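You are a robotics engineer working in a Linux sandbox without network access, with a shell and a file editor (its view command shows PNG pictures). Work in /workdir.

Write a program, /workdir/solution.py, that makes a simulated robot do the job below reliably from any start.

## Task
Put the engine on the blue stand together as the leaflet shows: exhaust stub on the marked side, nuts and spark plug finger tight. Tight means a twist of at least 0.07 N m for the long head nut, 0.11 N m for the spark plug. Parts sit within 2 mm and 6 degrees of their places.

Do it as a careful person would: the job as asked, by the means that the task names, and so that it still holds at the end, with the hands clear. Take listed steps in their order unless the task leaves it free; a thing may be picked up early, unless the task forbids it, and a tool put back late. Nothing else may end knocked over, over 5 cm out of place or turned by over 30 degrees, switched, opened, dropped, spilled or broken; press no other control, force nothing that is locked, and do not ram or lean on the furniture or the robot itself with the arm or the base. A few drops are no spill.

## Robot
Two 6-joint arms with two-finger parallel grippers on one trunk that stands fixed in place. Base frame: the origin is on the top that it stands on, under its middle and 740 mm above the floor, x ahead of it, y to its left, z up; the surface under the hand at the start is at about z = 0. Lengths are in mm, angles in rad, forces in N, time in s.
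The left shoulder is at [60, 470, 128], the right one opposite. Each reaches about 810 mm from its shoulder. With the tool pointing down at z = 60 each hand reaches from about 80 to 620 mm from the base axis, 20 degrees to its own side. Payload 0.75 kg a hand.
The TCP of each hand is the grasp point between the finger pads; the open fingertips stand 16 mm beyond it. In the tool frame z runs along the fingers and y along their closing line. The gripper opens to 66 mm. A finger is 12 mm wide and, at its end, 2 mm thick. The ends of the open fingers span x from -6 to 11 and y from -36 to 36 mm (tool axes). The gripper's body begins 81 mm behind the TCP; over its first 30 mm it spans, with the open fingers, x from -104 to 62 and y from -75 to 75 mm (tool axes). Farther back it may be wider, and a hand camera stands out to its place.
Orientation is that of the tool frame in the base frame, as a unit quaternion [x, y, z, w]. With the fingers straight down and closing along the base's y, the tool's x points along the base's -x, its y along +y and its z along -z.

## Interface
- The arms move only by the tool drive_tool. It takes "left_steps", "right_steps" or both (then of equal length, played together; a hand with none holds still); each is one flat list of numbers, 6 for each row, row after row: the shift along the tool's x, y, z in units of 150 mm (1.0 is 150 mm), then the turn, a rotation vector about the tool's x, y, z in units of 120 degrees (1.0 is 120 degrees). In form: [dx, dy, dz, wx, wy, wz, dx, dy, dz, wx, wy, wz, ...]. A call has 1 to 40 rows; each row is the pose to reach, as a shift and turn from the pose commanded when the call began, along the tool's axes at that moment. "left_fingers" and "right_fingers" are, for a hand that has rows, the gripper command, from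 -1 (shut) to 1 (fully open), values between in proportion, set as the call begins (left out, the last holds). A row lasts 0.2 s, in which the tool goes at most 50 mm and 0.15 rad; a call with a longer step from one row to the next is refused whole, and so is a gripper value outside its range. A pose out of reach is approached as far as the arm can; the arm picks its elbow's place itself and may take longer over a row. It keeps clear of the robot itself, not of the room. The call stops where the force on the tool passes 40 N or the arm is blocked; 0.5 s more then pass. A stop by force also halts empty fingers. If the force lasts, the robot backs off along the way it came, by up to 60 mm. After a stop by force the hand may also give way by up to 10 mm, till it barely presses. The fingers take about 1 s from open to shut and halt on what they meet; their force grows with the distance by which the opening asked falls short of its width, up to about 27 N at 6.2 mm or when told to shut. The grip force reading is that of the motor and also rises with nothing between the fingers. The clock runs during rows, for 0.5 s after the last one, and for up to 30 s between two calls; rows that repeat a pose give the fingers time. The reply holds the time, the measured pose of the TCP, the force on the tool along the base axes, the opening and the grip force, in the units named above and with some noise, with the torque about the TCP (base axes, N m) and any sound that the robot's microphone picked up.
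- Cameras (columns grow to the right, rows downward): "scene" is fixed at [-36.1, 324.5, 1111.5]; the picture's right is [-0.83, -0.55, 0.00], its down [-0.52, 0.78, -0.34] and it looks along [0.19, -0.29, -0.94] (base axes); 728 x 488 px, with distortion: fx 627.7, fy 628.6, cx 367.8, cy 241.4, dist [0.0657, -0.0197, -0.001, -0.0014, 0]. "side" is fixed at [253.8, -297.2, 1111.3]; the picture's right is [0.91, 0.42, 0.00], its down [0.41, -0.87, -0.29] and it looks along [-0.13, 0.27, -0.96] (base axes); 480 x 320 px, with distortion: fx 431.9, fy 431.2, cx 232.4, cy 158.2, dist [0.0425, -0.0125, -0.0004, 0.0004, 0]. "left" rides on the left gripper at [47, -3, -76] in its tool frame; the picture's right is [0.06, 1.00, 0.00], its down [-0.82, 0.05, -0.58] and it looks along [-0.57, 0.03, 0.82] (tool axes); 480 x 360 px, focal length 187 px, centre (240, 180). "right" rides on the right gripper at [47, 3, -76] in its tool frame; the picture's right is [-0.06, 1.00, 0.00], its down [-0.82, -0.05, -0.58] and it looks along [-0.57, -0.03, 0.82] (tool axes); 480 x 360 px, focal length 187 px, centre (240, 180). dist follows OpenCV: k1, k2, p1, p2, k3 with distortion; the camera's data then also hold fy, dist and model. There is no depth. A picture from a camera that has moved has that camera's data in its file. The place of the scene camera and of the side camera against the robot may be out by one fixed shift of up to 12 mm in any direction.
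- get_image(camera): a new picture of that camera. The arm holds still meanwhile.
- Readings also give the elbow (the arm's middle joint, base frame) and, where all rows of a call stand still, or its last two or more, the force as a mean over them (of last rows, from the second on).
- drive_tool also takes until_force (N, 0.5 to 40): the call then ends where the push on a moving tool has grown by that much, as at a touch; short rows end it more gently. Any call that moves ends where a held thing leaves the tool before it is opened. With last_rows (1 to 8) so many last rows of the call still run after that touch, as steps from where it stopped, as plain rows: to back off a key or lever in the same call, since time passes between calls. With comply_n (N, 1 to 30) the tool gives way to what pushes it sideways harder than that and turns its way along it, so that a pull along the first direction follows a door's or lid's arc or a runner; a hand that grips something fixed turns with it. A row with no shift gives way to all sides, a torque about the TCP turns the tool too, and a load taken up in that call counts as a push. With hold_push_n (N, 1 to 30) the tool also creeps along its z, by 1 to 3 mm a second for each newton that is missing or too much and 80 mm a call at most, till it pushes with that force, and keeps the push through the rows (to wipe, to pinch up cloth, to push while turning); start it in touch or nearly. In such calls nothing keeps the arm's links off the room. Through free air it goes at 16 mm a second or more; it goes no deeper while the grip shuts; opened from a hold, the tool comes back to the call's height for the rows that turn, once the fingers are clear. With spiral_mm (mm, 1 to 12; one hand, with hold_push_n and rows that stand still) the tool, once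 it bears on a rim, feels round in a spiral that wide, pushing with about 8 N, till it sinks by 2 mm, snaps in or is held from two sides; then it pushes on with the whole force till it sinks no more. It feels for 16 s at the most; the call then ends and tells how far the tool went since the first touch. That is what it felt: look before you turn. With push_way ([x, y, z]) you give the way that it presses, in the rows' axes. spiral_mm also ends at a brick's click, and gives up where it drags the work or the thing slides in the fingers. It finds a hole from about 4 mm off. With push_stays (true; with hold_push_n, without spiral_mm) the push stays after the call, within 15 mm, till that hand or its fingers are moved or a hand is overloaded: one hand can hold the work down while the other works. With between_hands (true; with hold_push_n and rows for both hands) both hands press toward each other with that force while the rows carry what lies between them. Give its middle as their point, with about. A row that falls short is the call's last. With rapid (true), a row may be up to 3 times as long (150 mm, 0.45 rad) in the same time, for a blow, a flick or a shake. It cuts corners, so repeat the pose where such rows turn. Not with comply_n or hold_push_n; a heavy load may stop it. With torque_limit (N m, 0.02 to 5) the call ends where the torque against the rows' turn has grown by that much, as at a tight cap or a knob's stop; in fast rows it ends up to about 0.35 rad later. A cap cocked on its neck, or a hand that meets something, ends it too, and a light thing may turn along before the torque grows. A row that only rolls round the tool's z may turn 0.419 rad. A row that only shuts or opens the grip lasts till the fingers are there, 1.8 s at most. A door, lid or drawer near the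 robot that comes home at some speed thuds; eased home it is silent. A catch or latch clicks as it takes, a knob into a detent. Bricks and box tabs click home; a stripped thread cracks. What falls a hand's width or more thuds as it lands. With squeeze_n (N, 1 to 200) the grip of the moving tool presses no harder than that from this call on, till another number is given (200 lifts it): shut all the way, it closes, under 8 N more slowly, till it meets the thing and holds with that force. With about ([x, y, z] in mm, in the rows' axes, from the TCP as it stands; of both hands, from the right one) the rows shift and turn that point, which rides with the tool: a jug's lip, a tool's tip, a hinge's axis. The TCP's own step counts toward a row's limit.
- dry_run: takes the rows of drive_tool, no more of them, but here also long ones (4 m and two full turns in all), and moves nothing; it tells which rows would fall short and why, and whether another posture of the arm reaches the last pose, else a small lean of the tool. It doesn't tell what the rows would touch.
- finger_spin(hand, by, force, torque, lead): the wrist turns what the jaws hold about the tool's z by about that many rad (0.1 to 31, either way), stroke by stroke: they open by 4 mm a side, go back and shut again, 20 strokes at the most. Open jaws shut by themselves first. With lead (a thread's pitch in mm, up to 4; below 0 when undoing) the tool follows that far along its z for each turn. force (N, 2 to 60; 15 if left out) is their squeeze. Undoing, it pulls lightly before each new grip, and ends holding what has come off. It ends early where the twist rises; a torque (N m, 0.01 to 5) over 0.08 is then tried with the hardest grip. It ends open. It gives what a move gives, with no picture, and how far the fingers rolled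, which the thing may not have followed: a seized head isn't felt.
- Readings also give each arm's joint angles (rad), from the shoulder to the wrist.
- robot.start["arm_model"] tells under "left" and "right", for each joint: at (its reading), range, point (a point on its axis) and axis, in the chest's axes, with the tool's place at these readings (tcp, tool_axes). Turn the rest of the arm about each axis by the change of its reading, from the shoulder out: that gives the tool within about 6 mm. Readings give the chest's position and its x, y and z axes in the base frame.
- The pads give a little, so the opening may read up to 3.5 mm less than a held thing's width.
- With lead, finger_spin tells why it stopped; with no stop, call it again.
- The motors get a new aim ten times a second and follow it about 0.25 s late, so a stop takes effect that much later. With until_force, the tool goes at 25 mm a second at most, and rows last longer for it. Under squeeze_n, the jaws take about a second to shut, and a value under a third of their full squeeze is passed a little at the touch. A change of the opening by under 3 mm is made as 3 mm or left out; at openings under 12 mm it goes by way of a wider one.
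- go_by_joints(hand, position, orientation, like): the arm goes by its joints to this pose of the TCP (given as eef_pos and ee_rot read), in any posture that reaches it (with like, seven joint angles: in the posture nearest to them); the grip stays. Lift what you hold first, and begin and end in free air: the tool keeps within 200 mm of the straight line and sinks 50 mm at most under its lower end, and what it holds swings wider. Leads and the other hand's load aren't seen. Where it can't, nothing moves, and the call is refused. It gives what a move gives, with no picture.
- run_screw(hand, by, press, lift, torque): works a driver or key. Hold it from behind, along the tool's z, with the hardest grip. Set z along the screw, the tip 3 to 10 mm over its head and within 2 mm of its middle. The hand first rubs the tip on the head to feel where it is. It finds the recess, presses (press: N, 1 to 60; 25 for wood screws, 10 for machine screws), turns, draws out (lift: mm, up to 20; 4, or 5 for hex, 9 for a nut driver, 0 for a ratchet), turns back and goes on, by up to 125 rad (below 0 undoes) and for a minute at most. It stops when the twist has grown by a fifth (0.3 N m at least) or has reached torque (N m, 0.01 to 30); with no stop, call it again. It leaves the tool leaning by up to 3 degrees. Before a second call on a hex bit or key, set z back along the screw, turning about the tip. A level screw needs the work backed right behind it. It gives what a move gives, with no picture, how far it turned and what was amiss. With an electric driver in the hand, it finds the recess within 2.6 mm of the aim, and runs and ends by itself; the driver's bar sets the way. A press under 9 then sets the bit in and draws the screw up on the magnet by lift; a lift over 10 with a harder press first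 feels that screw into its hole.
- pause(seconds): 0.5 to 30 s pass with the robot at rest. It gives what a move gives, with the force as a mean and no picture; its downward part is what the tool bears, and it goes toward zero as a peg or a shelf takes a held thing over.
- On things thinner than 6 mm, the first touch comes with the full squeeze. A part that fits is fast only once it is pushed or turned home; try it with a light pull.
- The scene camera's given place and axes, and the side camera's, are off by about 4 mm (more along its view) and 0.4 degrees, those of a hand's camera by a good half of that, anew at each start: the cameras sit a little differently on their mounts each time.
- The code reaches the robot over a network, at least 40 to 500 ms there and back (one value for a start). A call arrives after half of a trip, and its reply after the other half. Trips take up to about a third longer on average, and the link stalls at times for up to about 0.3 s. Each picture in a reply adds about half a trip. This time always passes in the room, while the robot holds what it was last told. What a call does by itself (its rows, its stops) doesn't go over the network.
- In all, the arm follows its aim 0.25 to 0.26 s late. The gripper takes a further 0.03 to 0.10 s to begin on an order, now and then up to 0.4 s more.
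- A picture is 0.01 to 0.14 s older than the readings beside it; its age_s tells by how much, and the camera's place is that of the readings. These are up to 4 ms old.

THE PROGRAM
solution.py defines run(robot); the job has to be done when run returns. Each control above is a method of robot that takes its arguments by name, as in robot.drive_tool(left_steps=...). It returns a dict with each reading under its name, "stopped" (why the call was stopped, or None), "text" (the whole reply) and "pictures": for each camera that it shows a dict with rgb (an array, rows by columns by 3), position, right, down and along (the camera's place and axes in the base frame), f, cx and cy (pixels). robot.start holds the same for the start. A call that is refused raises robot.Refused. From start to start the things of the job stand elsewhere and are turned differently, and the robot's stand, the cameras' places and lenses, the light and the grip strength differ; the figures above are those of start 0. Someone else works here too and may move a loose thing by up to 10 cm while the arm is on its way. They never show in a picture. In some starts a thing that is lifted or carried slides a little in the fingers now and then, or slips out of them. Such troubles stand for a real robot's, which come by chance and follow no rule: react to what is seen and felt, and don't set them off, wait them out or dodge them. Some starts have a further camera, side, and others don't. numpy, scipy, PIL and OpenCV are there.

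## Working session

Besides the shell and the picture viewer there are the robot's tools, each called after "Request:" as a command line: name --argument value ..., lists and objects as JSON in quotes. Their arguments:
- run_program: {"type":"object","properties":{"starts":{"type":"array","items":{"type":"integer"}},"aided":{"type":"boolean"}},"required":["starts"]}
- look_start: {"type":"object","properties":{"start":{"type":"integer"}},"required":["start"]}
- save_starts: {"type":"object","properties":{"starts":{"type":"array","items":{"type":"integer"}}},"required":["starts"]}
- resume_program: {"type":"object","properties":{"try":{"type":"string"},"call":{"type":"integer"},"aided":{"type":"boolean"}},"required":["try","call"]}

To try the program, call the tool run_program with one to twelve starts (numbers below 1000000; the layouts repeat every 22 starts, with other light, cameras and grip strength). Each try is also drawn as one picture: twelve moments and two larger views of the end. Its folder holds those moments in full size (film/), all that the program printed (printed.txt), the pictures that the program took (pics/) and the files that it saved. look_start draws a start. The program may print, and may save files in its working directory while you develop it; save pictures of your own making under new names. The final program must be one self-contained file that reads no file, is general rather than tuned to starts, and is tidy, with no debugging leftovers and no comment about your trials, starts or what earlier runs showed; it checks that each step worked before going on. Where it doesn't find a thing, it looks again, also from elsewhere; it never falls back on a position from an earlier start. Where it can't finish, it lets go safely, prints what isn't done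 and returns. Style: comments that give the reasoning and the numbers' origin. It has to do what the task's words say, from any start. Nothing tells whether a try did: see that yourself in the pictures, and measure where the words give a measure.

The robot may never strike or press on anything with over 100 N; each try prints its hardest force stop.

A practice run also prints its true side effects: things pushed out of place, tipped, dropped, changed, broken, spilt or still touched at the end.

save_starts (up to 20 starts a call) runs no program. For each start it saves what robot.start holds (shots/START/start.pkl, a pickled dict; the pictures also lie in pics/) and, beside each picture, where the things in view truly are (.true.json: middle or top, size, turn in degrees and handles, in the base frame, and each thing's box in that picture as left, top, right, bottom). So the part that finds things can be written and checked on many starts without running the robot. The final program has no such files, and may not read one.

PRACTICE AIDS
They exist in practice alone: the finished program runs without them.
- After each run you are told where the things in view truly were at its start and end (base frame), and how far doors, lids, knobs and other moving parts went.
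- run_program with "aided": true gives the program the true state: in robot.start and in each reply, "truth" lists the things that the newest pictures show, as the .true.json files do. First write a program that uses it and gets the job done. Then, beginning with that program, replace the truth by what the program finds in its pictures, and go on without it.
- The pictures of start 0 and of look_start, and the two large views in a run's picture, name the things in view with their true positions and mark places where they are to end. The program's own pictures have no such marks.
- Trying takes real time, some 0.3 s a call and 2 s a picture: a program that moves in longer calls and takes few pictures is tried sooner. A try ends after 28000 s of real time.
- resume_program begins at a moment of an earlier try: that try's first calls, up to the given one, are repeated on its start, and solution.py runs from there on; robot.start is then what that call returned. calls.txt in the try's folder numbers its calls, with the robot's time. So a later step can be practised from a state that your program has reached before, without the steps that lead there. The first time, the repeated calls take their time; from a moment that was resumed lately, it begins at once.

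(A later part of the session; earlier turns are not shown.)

View /workdir/v/a.png

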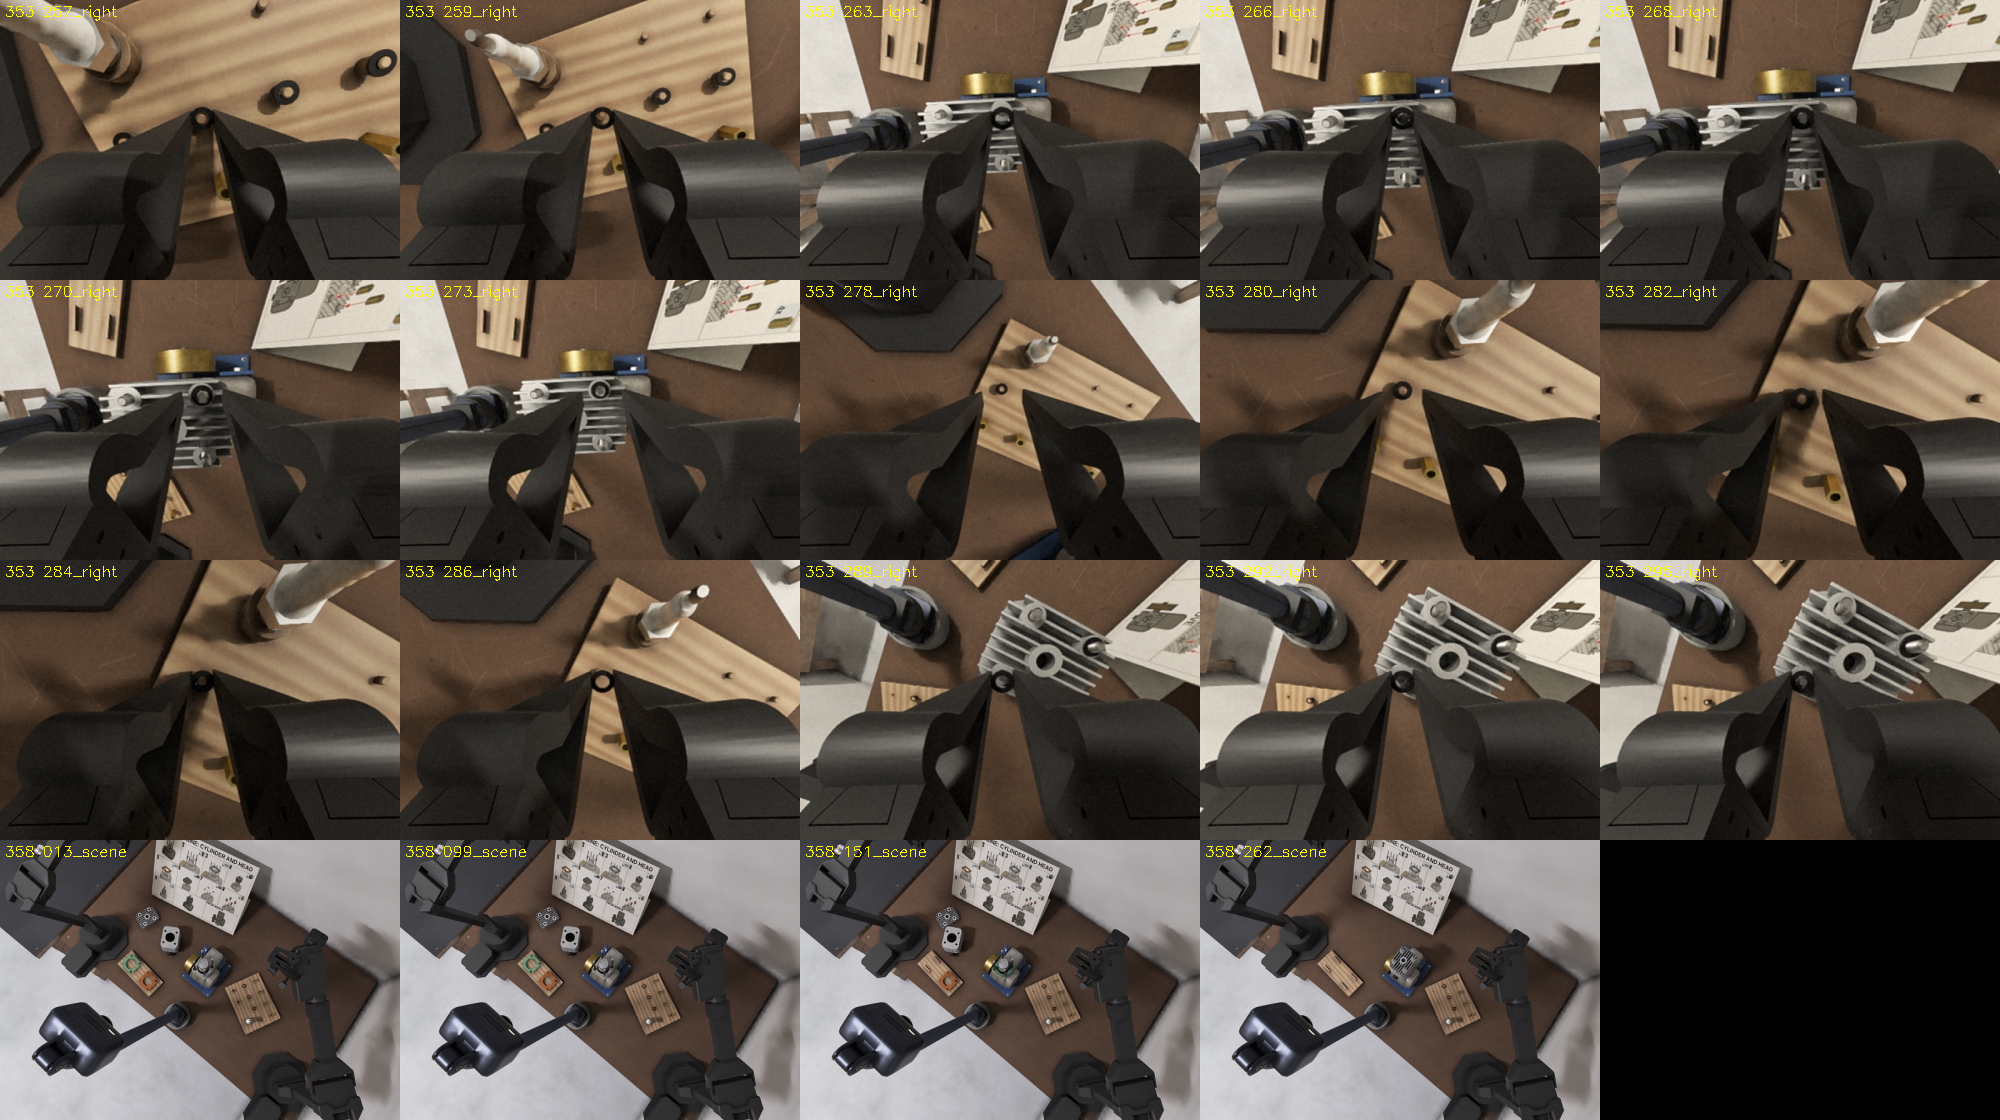

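Request:
run_program --starts '[364,365,366,367,368,369,370,371,372,373,374,375]'

```text
start 364: the program ran to its end; ended at 1681 s after 879 calls; force stops 0; side effects: none; picture: runs/041_start364/film.png
truly, at the start (base frame, mm): dowel sleeve middle [103.0, -118.0, 20.0], turned -74.0 degrees; dowel sleeve middle [116.0, -166.0, 20.0], turned -74.0 degrees; base gasket middle [15.0, 292.0, 22.0], turned -92.0 degrees; cylinder middle [256.0, 237.0, 39.0], turned -85.0 degrees; head gasket middle [12.0, 188.0, 22.0], turned -92.0 degrees; cylinder head middle [246.0, 357.0, 11.0], turned -68.0 degrees; head washer middle [151.0, -104.0, 22.0], turned -74.0 degrees; head washer middle [165.0, -152.0, 22.0], turned -74.0 degrees; head washer middle [178.0, -200.0, 22.0], turned -74.0 degrees; head washer middle [192.0, -249.0, 22.0], turned -74.0 degrees; long head nut middle [199.0, -91.0, 22.0], turned -74.0 degrees; long head nut middle [213.0, -139.0, 22.0], turned -74.0 degrees; long head nut middle [226.0, -187.0, 22.0], turned -74.0 degrees; long head nut middle [240.0, -235.0, 22.0], turned -74.0 degrees; spark plug middle [140.0, -248.0, 52.0], turned -74.0 degrees; engine parts board middle [176.0, -175.0, 14.0], turned -74.0 degrees
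truly, at the end (base frame, mm): cylinder middle [195.0, 20.0, 148.0], turned -91.0 degrees; cylinder head middle [199.0, 21.0, 199.0], turned -90.0 degrees; head washer middle [224.0, -4.0, 211.0], turned -153.0 degrees; head washer middle [224.0, 44.0, 211.0], turned -115.0 degrees; head washer middle [175.0, -4.0, 211.0], turned -129.0 degrees; long head nut middle [224.0, -4.0, 221.0], turned -137.0 degrees; long head nut middle [224.0, 44.0, 221.0], turned 163.0 degrees; long head nut middle [176.0, -4.0, 221.0], turned -165.0 degrees; long head nut middle [176.0, 44.0, 221.0], turned 153.0 degrees; spark plug middle [199.0, 21.0, 234.0], turned 135.0 degrees; engine parts board middle [173.0, -179.0, 14.0], turned -74.0 degrees; engine leaflet middle [478.0, 212.0, 133.0], turned -88.0 degrees
Could not put on a cylinder: the cylinder is not where it was.
Could not put on a cylinder: the cylinder is not where it was.
The engine is together.

start 365: the program ran to its end; ended at 1561 s after 884 calls; force stops 0; side effects: none; picture: runs/041_start365/film.png
truly, at the start (base frame, mm): dowel sleeve middle [103.0, -111.0, 20.0], turned -84.0 degrees; dowel sleeve middle [109.0, -161.0, 20.0], turned -84.0 degrees; base gasket middle [38.0, 212.0, 22.0], turned -92.0 degrees; cylinder middle [200.0, 222.0, 39.0], turned -76.0 degrees; head gasket middle [34.0, 108.0, 22.0], turned -92.0 degrees; cylinder head middle [214.0, 356.0, 11.0], turned -83.0 degrees; head washer middle [153.0, -105.0, 22.0], turned -84.0 degrees; head washer middle [159.0, -155.0, 22.0], turned -84.0 degrees; head washer middle [164.0, -205.0, 22.0], turned -84.0 degrees; head washer middle [170.0, -254.0, 22.0], turned -84.0 degrees; long head nut middle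 [203.0, -100.0, 22.0], turned -84.0 degrees; long head nut middle [208.0, -149.0, 22.0], turned -84.0 degrees; long head nut middle [214.0, -199.0, 22.0], turned -84.0 degrees; long head nut middle [220.0, -249.0, 22.0], turned -84.0 degrees; spark plug middle [119.0, -245.0, 52.0], turned -84.0 degrees; engine leaflet middle [420.0, 327.0, 133.0], turned -78.0 degrees
truly, at the end (base frame, mm): cylinder middle [195.0, 20.0, 148.0], turned -91.0 degrees; cylinder head middle [200.0, 21.0, 199.0], turned 90.0 degrees; head washer middle [176.0, -3.0, 211.0], turned -150.0 degrees; head washer middle [224.0, -4.0, 211.0], turned 97.0 degrees; head washer middle [176.0, 44.0, 211.0], turned 149.0 degrees; long head nut middle [224.0, -4.0, 221.0], turned -138.0 degrees; long head nut middle [176.0, -4.0, 221.0], turned -178.0 degrees; long head nut middle [224.0, 44.0, 221.0], turned 106.0 degrees; long head nut middle [176.0, 44.0, 221.0], turned 167.0 degrees; spark plug middle [200.0, 21.0, 234.0], turned 153.0 degrees; engine leaflet middle [420.0, 327.0, 133.0], turned -78.0 degrees; engine parts board middle [163.0, -184.0, 14.0], turned -83.0 degrees
Could not put on a cylinder: the cylinder is not where it was.
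The engine is together.

start 366: the program ran to its end; ended at 1481 s after 801 calls; force stops 0; side effects: none; picture: runs/041_start366/film.png
truly, at the start (base frame, mm): dowel sleeve middle [136.0, -136.0, 20.0], turned -124.0 degrees; dowel sleeve middle [108.0, -178.0, 20.0], turned -124.0 degrees; base gasket middle [67.0, 250.0, 22.0], turned -110.0 degrees; cylinder middle [204.0, 133.0, 39.0], turned -114.0 degrees; head gasket middle [31.0, 152.0, 22.0], turned -110.0 degrees; cylinder head middle [188.0, 256.0, 11.0], turned -89.0 degrees; head washer middle [178.0, -164.0, 22.0], turned -124.0 degrees; head washer middle [150.0, -206.0, 22.0], turned -124.0 degrees; head washer middle [122.0, -247.0, 22.0], turned -124.0 degrees; head washer middle [94.0, -289.0, 22.0], turned -124.0 degrees; long head nut middle [219.0, -192.0, 22.0], turned -124.0 degrees; long head nut middle [191.0, -233.0, 22.0], turned -124.0 degrees; long head nut middle [163.0, -275.0, 22.0], turned -124.0 degrees; long head nut middle [136.0, -316.0, 22.0], turned -124.0 degrees; spark plug middle [61.0, -248.0, 52.0], turned -124.0 degrees; engine parts board middle [140.0, -229.0, 14.0], turned -124.0 degrees
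truly, at the end (base frame, mm): cylinder middle [195.0, -30.0, 148.0], turned -90.0 degrees; cylinder head middle [200.0, -29.0, 199.0], turned 90.0 degrees; head washer middle [224.0, -5.0, 211.0], turned 152.0 degrees; head washer middle [176.0, -53.0, 211.0], turned 156.0 degrees; long head nut middle [224.0, -6.0, 221.0], turned 117.0 degrees; long head nut middle [176.0, -54.0, 221.0], turned 120.0 degrees; long head nut middle [176.0, -6.0, 221.0], turned 51.0 degrees; long head nut middle [224.0, -54.0, 221.0], turned 35.0 degrees; spark plug middle [200.0, -29.0, 234.0], turned -163.0 degrees; engine parts board middle [138.0, -235.0, 14.0], turned -125.0 degrees
The engine is together.

start 367: the program ran to its end; ended at 1509 s after 869 calls; force stops 0; side effects: none; picture: runs/041_start367/film.png
truly, at the start (base frame, mm): dowel sleeve middle [148.0, -163.0, 20.0], turned -83.0 degrees; dowel sleeve middle [153.0, -213.0, 20.0], turned -83.0 degrees; base gasket middle [38.0, 302.0, 22.0], turned -104.0 degrees; cylinder middle [196.0, 232.0, 39.0], turned -67.0 degrees; head gasket middle [12.0, 201.0, 22.0], turned -104.0 degrees; cylinder head middle [269.0, 340.0, 11.0], turned -94.0 degrees; head washer middle [197.0, -158.0, 22.0], turned -83.0 degrees; head washer middle [203.0, -207.0, 22.0], turned -83.0 degrees; head washer middle [209.0, -257.0, 22.0], turned -83.0 degrees; head washer middle [214.0, -307.0, 22.0], turned -83.0 degrees; long head nut middle [247.0, -152.0, 22.0], turned -83.0 degrees; long head nut middle [253.0, -201.0, 22.0], turned -83.0 degrees; long head nut middle [258.0, -251.0, 22.0], turned -83.0 degrees; long head nut middle [264.0, -301.0, 22.0], turned -83.0 degrees; spark plug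 middle [163.0, -297.0, 52.0], turned -83.0 degrees; engine leaflet middle [471.0, 314.0, 133.0], turned -84.0 degrees
truly, at the end (base frame, mm): cylinder middle [195.0, 20.0, 148.0], turned -91.0 degrees; cylinder head middle [201.0, 20.0, 199.0], turned -90.0 degrees; head washer middle [224.0, 44.0, 211.0], turned -87.0 degrees; head washer middle [176.0, -4.0, 211.0], turned -22.0 degrees; head washer middle [176.0, 44.0, 211.0], turned -101.0 degrees; head washer middle [224.0, -4.0, 211.0], turned 179.0 degrees; long head nut middle [224.0, 44.0, 221.0], turned -99.0 degrees; long head nut middle [176.0, -4.0, 221.0], turned -59.0 degrees; long head nut middle [224.0, -4.0, 221.0], turned -136.0 degrees; long head nut middle [176.0, 44.0, 221.0], turned -86.0 degrees; spark plug middle [201.0, 20.0, 234.0], turned 179.0 degrees; engine leaflet middle [471.0, 314.0, 133.0], turned -84.0 degrees; engine parts board middle [207.0, -235.0, 14.0], turned -83.0 degrees
Could not put on a cylinder: the cylinder is not where it was.
The engine is together.

start 368: the program ran to its end; ended at 1533 s after 853 calls; force stops 0; side effects: none; picture: runs/041_start368/film.png
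truly, at the start (base frame, mm): dowel sleeve middle [169.0, -213.0, 20.0], turned -77.0 degrees; dowel sleeve middle [181.0, -262.0, 20.0], turned -77.0 degrees; base gasket middle [48.0, 248.0, 22.0], turned -85.0 degrees; cylinder middle [188.0, 129.0, 39.0], turned -57.0 degrees; head gasket middle [57.0, 144.0, 22.0], turned -85.0 degrees; cylinder head middle [247.0, 282.0, 11.0], turned -99.0 degrees; head washer middle [218.0, -202.0, 22.0], turned -77.0 degrees; head washer middle [229.0, -250.0, 22.0], turned -77.0 degrees; head washer middle [241.0, -299.0, 22.0], turned -77.0 degrees; head washer middle [252.0, -348.0, 22.0], turned -77.0 degrees; long head nut middle [267.0, -190.0, 22.0], turned -77.0 degrees; long head nut middle [278.0, -239.0, 22.0], turned -77.0 degrees; long head nut middle [289.0, -288.0, 22.0], turned -77.0 degrees; long head nut middle [301.0, -336.0, 22.0], turned -77.0 degrees; spark plug middle [200.0, -345.0, 52.0], turned -77.0 degrees; engine parts board middle [240.0, -274.0, 14.0], turned -77.0 degrees
truly, at the end (base frame, mm): cylinder middle [195.0, -80.0, 148.0], turned -90.0 degrees; cylinder head middle [200.0, -79.0, 199.0], turned 90.0 degrees; head washer middle [176.0, -104.0, 211.0], turned -76.0 degrees; head washer middle [176.0, -55.0, 211.0], turned 137.0 degrees; head washer middle [224.0, -104.0, 211.0], turned 14.0 degrees; long head nut middle [224.0, -56.0, 221.0], turned -76.0 degrees; long head nut middle [176.0, -104.0, 221.0], turned -136.0 degrees; long head nut middle [176.0, -56.0, 221.0], turned 83.0 degrees; long head nut middle [224.0, -104.0, 221.0], turned -32.0 degrees; spark plug middle [200.0, -79.0, 234.0], turned -173.0 degrees; engine parts board middle [238.0, -276.0, 14.0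], turned -77.0 degrees; engine leaflet middle [463.0, 139.0, 133.0], turned -92.0 degrees
Could not put on a nut: the nut is not where it was.
The engine is together.

start 369: the program ran to its end; ended at 1495 s after 816 calls; force stops 0; side effects: none; picture: runs/041_start369/film.png
truly, at the start (base frame, mm): dowel sleeve middle [104.0, -152.0, 20.0], turned -125.0 degrees; dowel sleeve middle [75.0, -193.0, 20.0], turned -125.0 degrees; base gasket middle [41.0, 304.0, 22.0], turned -83.0 degrees; cylinder middle [202.0, 238.0, 39.0], turned -102.0 degrees; head gasket middle [53.0, 200.0, 22.0], turned -83.0 degrees; cylinder head middle [185.0, 339.0, 11.0], turned -89.0 degrees; head washer middle [145.0, -181.0, 22.0], turned -125.0 degrees; head washer middle [116.0, -222.0, 22.0], turned -125.0 degrees; head washer middle [87.0, -263.0, 22.0], turned -125.0 degrees; head washer middle [58.0, -304.0, 22.0], turned -125.0 degrees; long head nut middle [186.0, -210.0, 22.0], turned -125.0 degrees; long head nut middle [157.0, -251.0, 22.0], turned -125.0 degrees; long head nut middle [128.0, -292.0, 22.0], turned -125.0 degrees; long head nut middle [99.0, -333.0, 22.0], turned -125.0 degrees; spark plug middle [26.0, -263.0, 52.0], turned -125.0 degrees; engine leaflet middle [427.0, 209.0, 133.0], turned -79.0 degrees
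truly, at the end (base frame, mm): cylinder middle [195.0, 20.0, 148.0], turned -90.0 degrees; cylinder head middle [200.0, 20.0, 199.0], turned -89.0 degrees; head washer middle [176.0, -4.0, 211.0], turned -105.0 degrees; head washer middle [224.0, 44.0, 211.0], turned 89.0 degrees; head washer middle [224.0, -4.0, 211.0], turned 113.0 degrees; long head nut middle [224.0, 44.0, 221.0], turned 147.0 degrees; long head nut middle [176.0, -4.0, 221.0], turned 141.0 degrees; long head nut middle [176.0, 44.0, 221.0], turned 115.0 degrees; long head nut middle [224.0, -4.0, 221.0], turned 130.0 degrees; spark plug middle [200.0, 20.0, 234.0], turned -180.0 degrees; engine leaflet middle [427.0, 209.0, 133.0], turned -79.0 degrees; engine parts board middle [105.0, -246.0, 14.0], turned -125.0 degrees
The engine is together.

start 370: the program ran to its end; ended at 1537 s after 807 calls; force stops 0; side effects: none; picture: runs/041_start370/film.png
truly, at the start (base frame, mm): dowel sleeve middle [207.0, -320.0, 20.0], turned -81.0 degrees; dowel sleeve middle [215.0, -370.0, 20.0], turned -81.0 degrees; base gasket middle [74.0, 254.0, 22.0], turned -101.0 degrees; cylinder middle [204.0, 148.0, 39.0], turned -88.0 degrees; head gasket middle [55.0, 151.0, 22.0], turned -101.0 degrees; cylinder head middle [274.0, 255.0, 11.0], turned -70.0 degrees; head washer middle [256.0, -312.0, 22.0], turned -81.0 degrees; head washer middle [264.0, -361.0, 22.0], turned -81.0 degrees; head washer middle [272.0, -411.0, 22.0], turned -81.0 degrees; head washer middle [280.0, -460.0, 22.0], turned -81.0 degrees; long head nut middle [305.0, -304.0, 22.0], turned -81.0 degrees; long head nut middle [313.0, -353.0, 22.0], turned -81.0 degrees; long head nut middle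 [322.0, -403.0, 22.0], turned -81.0 degrees; long head nut middle [330.0, -452.0, 22.0], turned -81.0 degrees; spark plug middle [229.0, -453.0, 52.0], turned -81.0 degrees; engine parts board middle [273.0, -385.0, 14.0], turned -81.0 degrees
truly, at the end (base frame, mm): cylinder middle [195.0, -80.0, 148.0], turned -90.0 degrees; cylinder head middle [200.0, -80.0, 199.0], turned 89.0 degrees; long head nut middle [224.0, -56.0, 221.0], turned -64.0 degrees; long head nut middle [176.0, -104.0, 221.0], turned -125.0 degrees; long head nut middle [176.0, -56.0, 221.0], turned -55.0 degrees; long head nut middle [224.0, -104.0, 221.0], turned -52.0 degrees; spark plug middle [200.0, -80.0, 234.0], turned -13.0 degrees; engine parts board middle [266.0, -387.0, 14.0], turned -81.0 degrees; engine leaflet middle [459.0, 187.0, 133.0], turned -91.0 degrees
The engine is together.

start 371: the program ran to its end; ended at 1572 s after 835 calls; force stops 0; side effects: none; picture: runs/041_start371/film.png
truly, at the start (base frame, mm): base gasket middle [17.0, 272.0, 22.0], turned -98.0 degrees; cylinder middle [165.0, 184.0, 39.0], turned -82.0 degrees; head gasket middle [2.0, 169.0, 22.0], turned -98.0 degrees; cylinder head middle [201.0, 296.0, 11.0], turned -95.0 degrees; head washer middle [75.0, -153.0, 22.0], turned -123.0 degrees; head washer middle [48.0, -195.0, 22.0], turned -123.0 degrees; head washer middle [21.0, -237.0, 22.0], turned -123.0 degrees; head washer middle [-6.0, -279.0, 22.0], turned -123.0 degrees; long head nut middle [118.0, -180.0, 22.0], turned -123.0 degrees; long head nut middle [91.0, -222.0, 22.0], turned -123.0 degrees; long head nut middle [64.0, -264.0, 22.0], turned -123.0 degrees; long head nut middle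 [37.0, -306.0, 22.0], turned -123.0 degrees; spark plug middle [-39.0, -240.0, 52.0], turned -123.0 degrees; engine leaflet middle [399.0, 309.0, 133.0], turned -82.0 degrees; engine parts board middle [39.0, -219.0, 14.0], turned -123.0 degrees
truly, at the end (base frame, mm): cylinder middle [145.0, -30.0, 148.0], turned -91.0 degrees; cylinder head middle [150.0, -29.0, 199.0], turned -90.0 degrees; head washer middle [126.0, -54.0, 211.0], turned 172.0 degrees; head washer middle [126.0, -6.0, 211.0], turned -162.0 degrees; long head nut middle [174.0, -6.0, 221.0], turned 151.0 degrees; long head nut middle [126.0, -54.0, 221.0], turned 156.0 degrees; long head nut middle [126.0, -6.0, 221.0], turned 163.0 degrees; long head nut middle [174.0, -54.0, 221.0], turned 144.0 degrees; spark plug middle [150.0, -29.0, 234.0], turned -151.0 degrees; engine leaflet middle [399.0, 309.0, 133.0], turned -82.0 degrees; engine parts board middle [38.0, -221.0, 14.0], turned -123.0 degrees
Could not put on a head: the head is not where it was.
The engine is together.

start 372: the program ran to its end; ended at 1549 s after 836 calls; force stops 0; side effects: none; picture: runs/041_start372/film.png
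truly, at the start (base frame, mm): dowel sleeve middle [105.0, -183.0, 20.0], turned -55.0 degrees; dowel sleeve middle [134.0, -224.0, 20.0], turned -55.0 degrees; base gasket middle [67.0, 271.0, 22.0], turned -105.0 degrees; cylinder middle [190.0, 260.0, 39.0], turned -92.0 degrees; head gasket middle [40.0, 171.0, 22.0], turned -105.0 degrees; cylinder head middle [217.0, 395.0, 11.0], turned -104.0 degrees; head washer middle [147.0, -155.0, 22.0], turned -55.0 degrees; head washer middle [175.0, -196.0, 22.0], turned -55.0 degrees; head washer middle [203.0, -237.0, 22.0], turned -55.0 degrees; head washer middle [232.0, -278.0, 22.0], turned -55.0 degrees; long head nut middle [188.0, -126.0, 22.0], turned -55.0 degrees; long head nut middle [216.0, -167.0, 22.0], turned -55.0 degrees; long head nut middle [245.0, -209.0, 22.0], turned -55.0 degrees; long head nut middle [273.0, -250.0, 22.0], turned -55.0 degrees; spark plug middle [182.0, -294.0, 52.0], turned -55.0 degrees; engine leaflet middle [420.0, 313.0, 133.0], turned -95.0 degrees
truly, at the end (base frame, mm): cylinder middle [195.0, 20.0, 148.0], turned -90.0 degrees; cylinder head middle [199.0, 20.0, 199.0], turned -90.0 degrees; head washer middle [176.0, -4.0, 211.0], turned -174.0 degrees; head washer middle [223.0, 44.0, 211.0], turned 150.0 degrees; head washer middle [224.0, -4.0, 211.0], turned 87.0 degrees; long head nut middle [224.0, -4.0, 221.0], turned 55.0 degrees; long head nut middle [224.0, 44.0, 221.0], turned 119.0 degrees; long head nut middle [176.0, -4.0, 221.0], turned 120.0 degrees; long head nut middle [176.0, 44.0, 221.0], turned 114.0 degrees; spark plug middle [199.0, 20.0, 234.0], turned -120.0 degrees; engine leaflet middle [420.0, 313.0, 133.0], turned -95.0 degrees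; engine parts board middle [193.0, -216.0, 14.0], turned -56.0 degrees
The engine is together.

start 373: the program ran to its end; ended at 1609 s after 818 calls; force stops 0; side effects: none; picture: runs/041_start373/film.png
truly, at the start (base frame, mm): dowel sleeve middle [211.0, -186.0, 20.0], turned -89.0 degrees; dowel sleeve middle [212.0, -236.0, 20.0], turned -89.0 degrees; base gasket middle [18.0, 238.0, 22.0], turned -70.0 degrees; cylinder middle [256.0, 152.0, 39.0], turned -56.0 degrees; head gasket middle [53.0, 141.0, 22.0], turned -70.0 degrees; cylinder head middle [245.0, 317.0, 11.0], turned -107.0 degrees; head washer middle [261.0, -185.0, 22.0], turned -89.0 degrees; head washer middle [262.0, -235.0, 22.0], turned -89.0 degrees; head washer middle [263.0, -285.0, 22.0], turned -89.0 degrees; head washer middle [263.0, -335.0, 22.0], turned -89.0 degrees; long head nut middle [311.0, -184.0, 22.0], turned -89.0 degrees; long head nut middle [312.0, -234.0, 22.0], turned -89.0 degrees; long head nut middle [313.0, -284.0, 22.0], turned -89.0 degrees; long head nut middle [313.0, -334.0, 22.0], turned -89.0 degrees; spark plug middle [213.0, -321.0, 52.0], turned -89.0 degrees; engine parts board middle [267.0, -260.0, 14.0], turned -89.0 degrees
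truly, at the end (base frame, mm): cylinder middle [195.0, 20.0, 148.0], turned -90.0 degrees; cylinder head middle [200.0, 21.0, 199.0], turned -91.0 degrees; head washer middle [175.0, -4.0, 211.0], turned -2.0 degrees; head washer middle [224.0, -4.0, 211.0], turned -83.0 degrees; head washer middle [175.0, 44.0, 211.0], turned -40.0 degrees; long head nut middle [224.0, 44.0, 221.0], turned -87.0 degrees; long head nut middle [176.0, -4.0, 221.0], turned -49.0 degrees; long head nut middle [176.0, 44.0, 221.0], turned -73.0 degrees; long head nut middle [224.0, -4.0, 221.0], turned -81.0 degrees; spark plug middle [200.0, 21.0, 234.0], turned -133.0 degrees; engine parts board middle [262.0, -262.0, 14.0], turned -89.0 degrees; engine leaflet middle [489.0, 256.0, 133.0], turned -100.0 degrees
The engine is together.

start 374: the program ran to its end; ended at 1423 s after 827 calls; force stops 0; side effects: none; picture: runs/041_start374/film.png
truly, at the start (base frame, mm): dowel sleeve middle [44.0, -169.0, 20.0], turned -70.0 degrees; dowel sleeve middle [61.0, -216.0, 20.0], turned -70.0 degrees; base gasket middle [99.0, 252.0, 22.0], turned -100.0 degrees; cylinder middle [280.0, 133.0, 39.0], turned -79.0 degrees; head gasket middle [80.0, 149.0, 22.0], turned -100.0 degrees; cylinder head middle [206.0, 376.0, 11.0], turned -98.0 degrees; head washer middle [91.0, -152.0, 22.0], turned -70.0 degrees; head washer middle [108.0, -199.0, 22.0], turned -70.0 degrees; head washer middle [125.0, -246.0, 22.0], turned -70.0 degrees; head washer middle [141.0, -293.0, 22.0], turned -70.0 degrees; long head nut middle [138.0, -135.0, 22.0], turned -70.0 degrees; long head nut middle [155.0, -182.0, 22.0], turned -70.0 degrees; long head nut middle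 [172.0, -229.0, 22.0], turned -70.0 degrees; long head nut middle [188.0, -277.0, 22.0], turned -70.0 degrees; spark plug middle [89.0, -296.0, 52.0], turned -70.0 degrees; engine parts board middle [121.0, -221.0, 14.0], turned -70.0 degrees
truly, at the end (base frame, mm): cylinder middle [195.0, 20.0, 148.0], turned -90.0 degrees; cylinder head middle [199.0, 20.0, 199.0], turned 90.0 degrees; head washer middle [224.0, -4.0, 211.0], turned -143.0 degrees; head washer middle [176.0, -4.0, 211.0], turned -110.0 degrees; head washer middle [223.0, 44.0, 211.0], turned 169.0 degrees; long head nut middle [176.0, 44.0, 221.0], turned 150.0 degrees; long head nut middle [224.0, -4.0, 221.0], turned 158.0 degrees; long head nut middle [224.0, 44.0, 221.0], turned 90.0 degrees; long head nut middle [176.0, -4.0, 221.0], turned 132.0 degrees; spark plug middle [199.0, 20.0, 234.0], turned -165.0 degrees; engine parts board middle [118.0, -226.0, 14.0], turned -70.0 degrees; engine leaflet middle [512.0, 214.0, 133.0], turned -86.0 degrees
The engine is together.

start 375: the program ran to its end; ended at 1572 s after 906 calls; force stops 0; side effects: none; picture: runs/041_start375/film.png
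truly, at the start (base frame, mm): dowel sleeve middle [-5.0, -169.0, 20.0], turned -71.0 degrees; dowel sleeve middle [12.0, -216.0, 20.0], turned -71.0 degrees; base gasket middle [76.0, 259.0, 22.0], turned -107.0 degrees; cylinder middle [208.0, 195.0, 39.0], turned -75.0 degrees; head gasket middle [45.0, 160.0, 22.0], turned -107.0 degrees; cylinder head middle [242.0, 375.0, 11.0], turned -90.0 degrees; head washer middle [42.0, -152.0, 22.0], turned -71.0 degrees; head washer middle [59.0, -199.0, 22.0], turned -71.0 degrees; head washer middle [75.0, -246.0, 22.0], turned -71.0 degrees; long head nut middle [90.0, -135.0, 22.0], turned -71.0 degrees; long head nut middle [106.0, -183.0, 22.0], turned -71.0 degrees; long head nut middle [123.0, -230.0, 22.0], turned -71.0 degrees; long head nut middle [139.0, -277.0, 22.0], turned -71.0 degrees; spark plug middle [40.0, -296.0, 52.0], turned -71.0 degrees; engine leaflet middle [462.0, 282.0, 133.0], turned -105.0 degrees; engine parts board middle [72.0, -221.0, 14.0], turned -71.0 degrees
truly, at the end (base frame, mm): cylinder middle [195.0, 20.0, 148.0], turned -90.0 degrees; cylinder head middle [199.0, 20.0, 199.0], turned 90.0 degrees; head washer middle [176.0, 44.0, 211.0], turned -146.0 degrees; head washer middle [176.0, -4.0, 211.0], turned -164.0 degrees; long head nut middle [224.0, -4.0, 221.0], turned -94.0 degrees; long head nut middle [224.0, 44.0, 221.0], turned 146.0 degrees; long head nut middle [176.0, -4.0, 221.0], turned 179.0 degrees; long head nut middle [176.0, 44.0, 221.0], turned -170.0 degrees; spark plug middle [199.0, 20.0, 234.0], turned -150.0 degrees; engine leaflet middle [462.0, 282.0, 133.0], turned -105.0 degrees; engine parts board middle [70.0, -226.0, 14.0], turned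 -71.0 degrees
Could not put on a washer: the washer is not where it was.
Could not put on a washer: the washer is not where it was.
The engine is together.
```

```bash
cd /workdir
python3 - <<'E'
import glob,cv2,numpy as np
ims=[]
for s in range(364,376):
    im=cv2.imread(f'/workdir/runs/041_start{s}/film.png')[600:1000,20:620]
    f=sorted(glob.glob(f'/workdir/runs/041_start{s}/film/*.png'))[-1]; im=cv2.resize(cv2.imread(f),(600,400),interpolation=cv2.INTER_AREA)
    cv2.putText(im,str(s),(4,20),0,.7,(0,255,255),2); ims.append(im)
cv2.imwrite('/workdir/v/b.png',np.vstack([np.hstack(ims[k:k+3]) for k in range(0,12,3)]))
E
for s in 364 365 367 368 371 375; do echo "== $s"; ls runs/041_start$s/pics/*.png | sed 's/.*\///; s/.png//' | awk -F_ '{c=substr($2,1,2); if (c!=p && c!="si") printf " %s%s", c, $1; p=c} END {print ""}'; done
```

```text
== 364
 le000 ri000 sc000 le003 sc013 ri017 sc101 le107 sc142 le145 sc298 ri303 sc508 le512 sc829 ri835 sc861 le865
== 365
 le000 ri000 sc000 le003 sc014 ri018 sc103 le109 sc294 ri298 sc511 le515 sc837 ri842 sc865 le869
== 367
 le000 ri000 sc000 le003 sc010 ri014 sc095 le101 sc151 le154 sc262 ri266 sc466 le470 sc828 ri833 sc857 le861
== 368
 le000 ri000 sc000 le003 sc012 ri017 sc106 le111 sc144 ri148 sc186 le191 sc265 ri269 sc411 ri414
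== 371
 le000 ri000 sc000 le004 sc014 ri018 sc108 le114 sc221 le224 sc280 ri285
== 375
 le000 ri000 sc000 sc001 le006 sc019 ri023 sc104 le110 sc246 ri250 sc344 ri347 sc366 ri369 sc511 le515 sc841 ri847 sc878 le882
```

View /workdir/v/b.png

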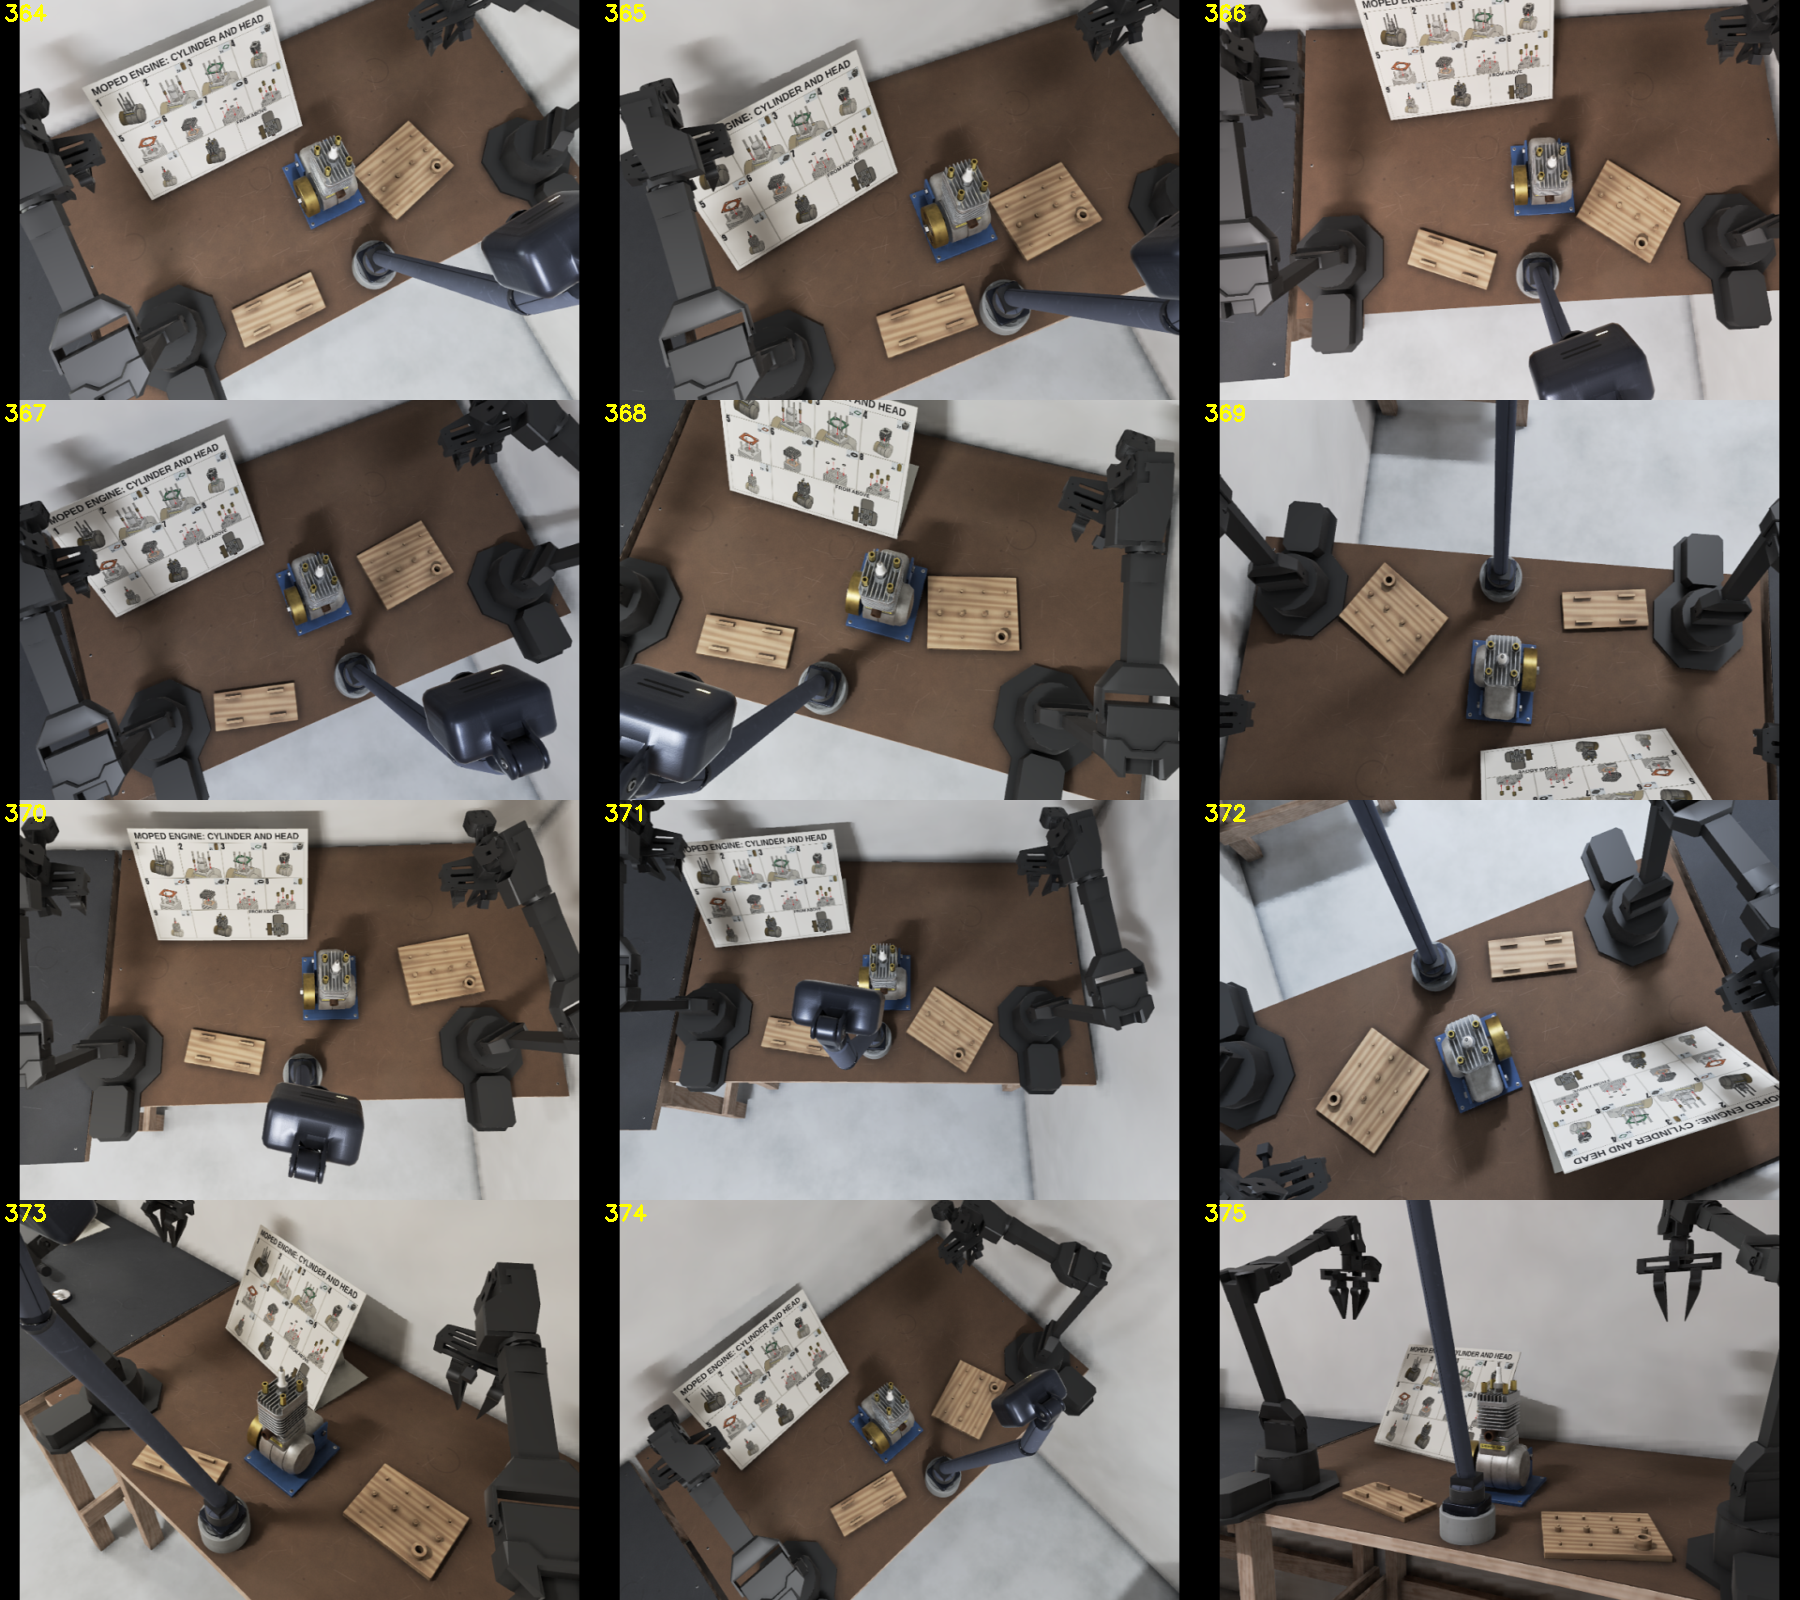

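```bash
cd /workdir; cat > dev/sheet.py <<'E'
import sys,glob,cv2,numpy as np
# sheet.py OUT RUN/START:lo-hi ... all pictures in the ranges, 8 a row
rows=[]; W,H=250,180
for a in sys.argv[2:]:
    r,ns=a.split(':'); run,s=r.split('/'); lo,hi=map(int,ns.split('-')); ims=[]
    for f in sorted(glob.glob(f'/workdir/runs/{int(run):03d}_start{s}/pics/*.png')):
        b=f.split('/')[-1][:-4]
        if lo<=int(b.split('_')[0])<=hi and 'side' not in b:
            im=cv2.imread(f); im=im if 'scene' in b else im[:240,70:410]
            im=cv2.resize(im,(W,H),interpolation=cv2.INTER_AREA); cv2.putText(im,f'{s} {b[:6]}',(3,14),0,.45,(0,255,255),1); ims.append(im)
    ims+=[np.zeros((H,W,3),np.uint8)]*(-len(ims)%8); rows+=[np.hstack(ims[k:k+8]) for k in range(0,len(ims),8)]
cv2.imwrite('/workdir/v/'+sys.argv[1],np.vstack(rows))
E
python3 dev/sheet.py a.png 41/364:101-101 41/364:136-205 41/365:148-185 41/367:95-95 41/367:143-151
python3 dev/sheet.py b.png 41/368:398-420 41/371:108-108 41/371:212-226 41/375:330-372 40/353:305-345
```

```text
(no output)
```

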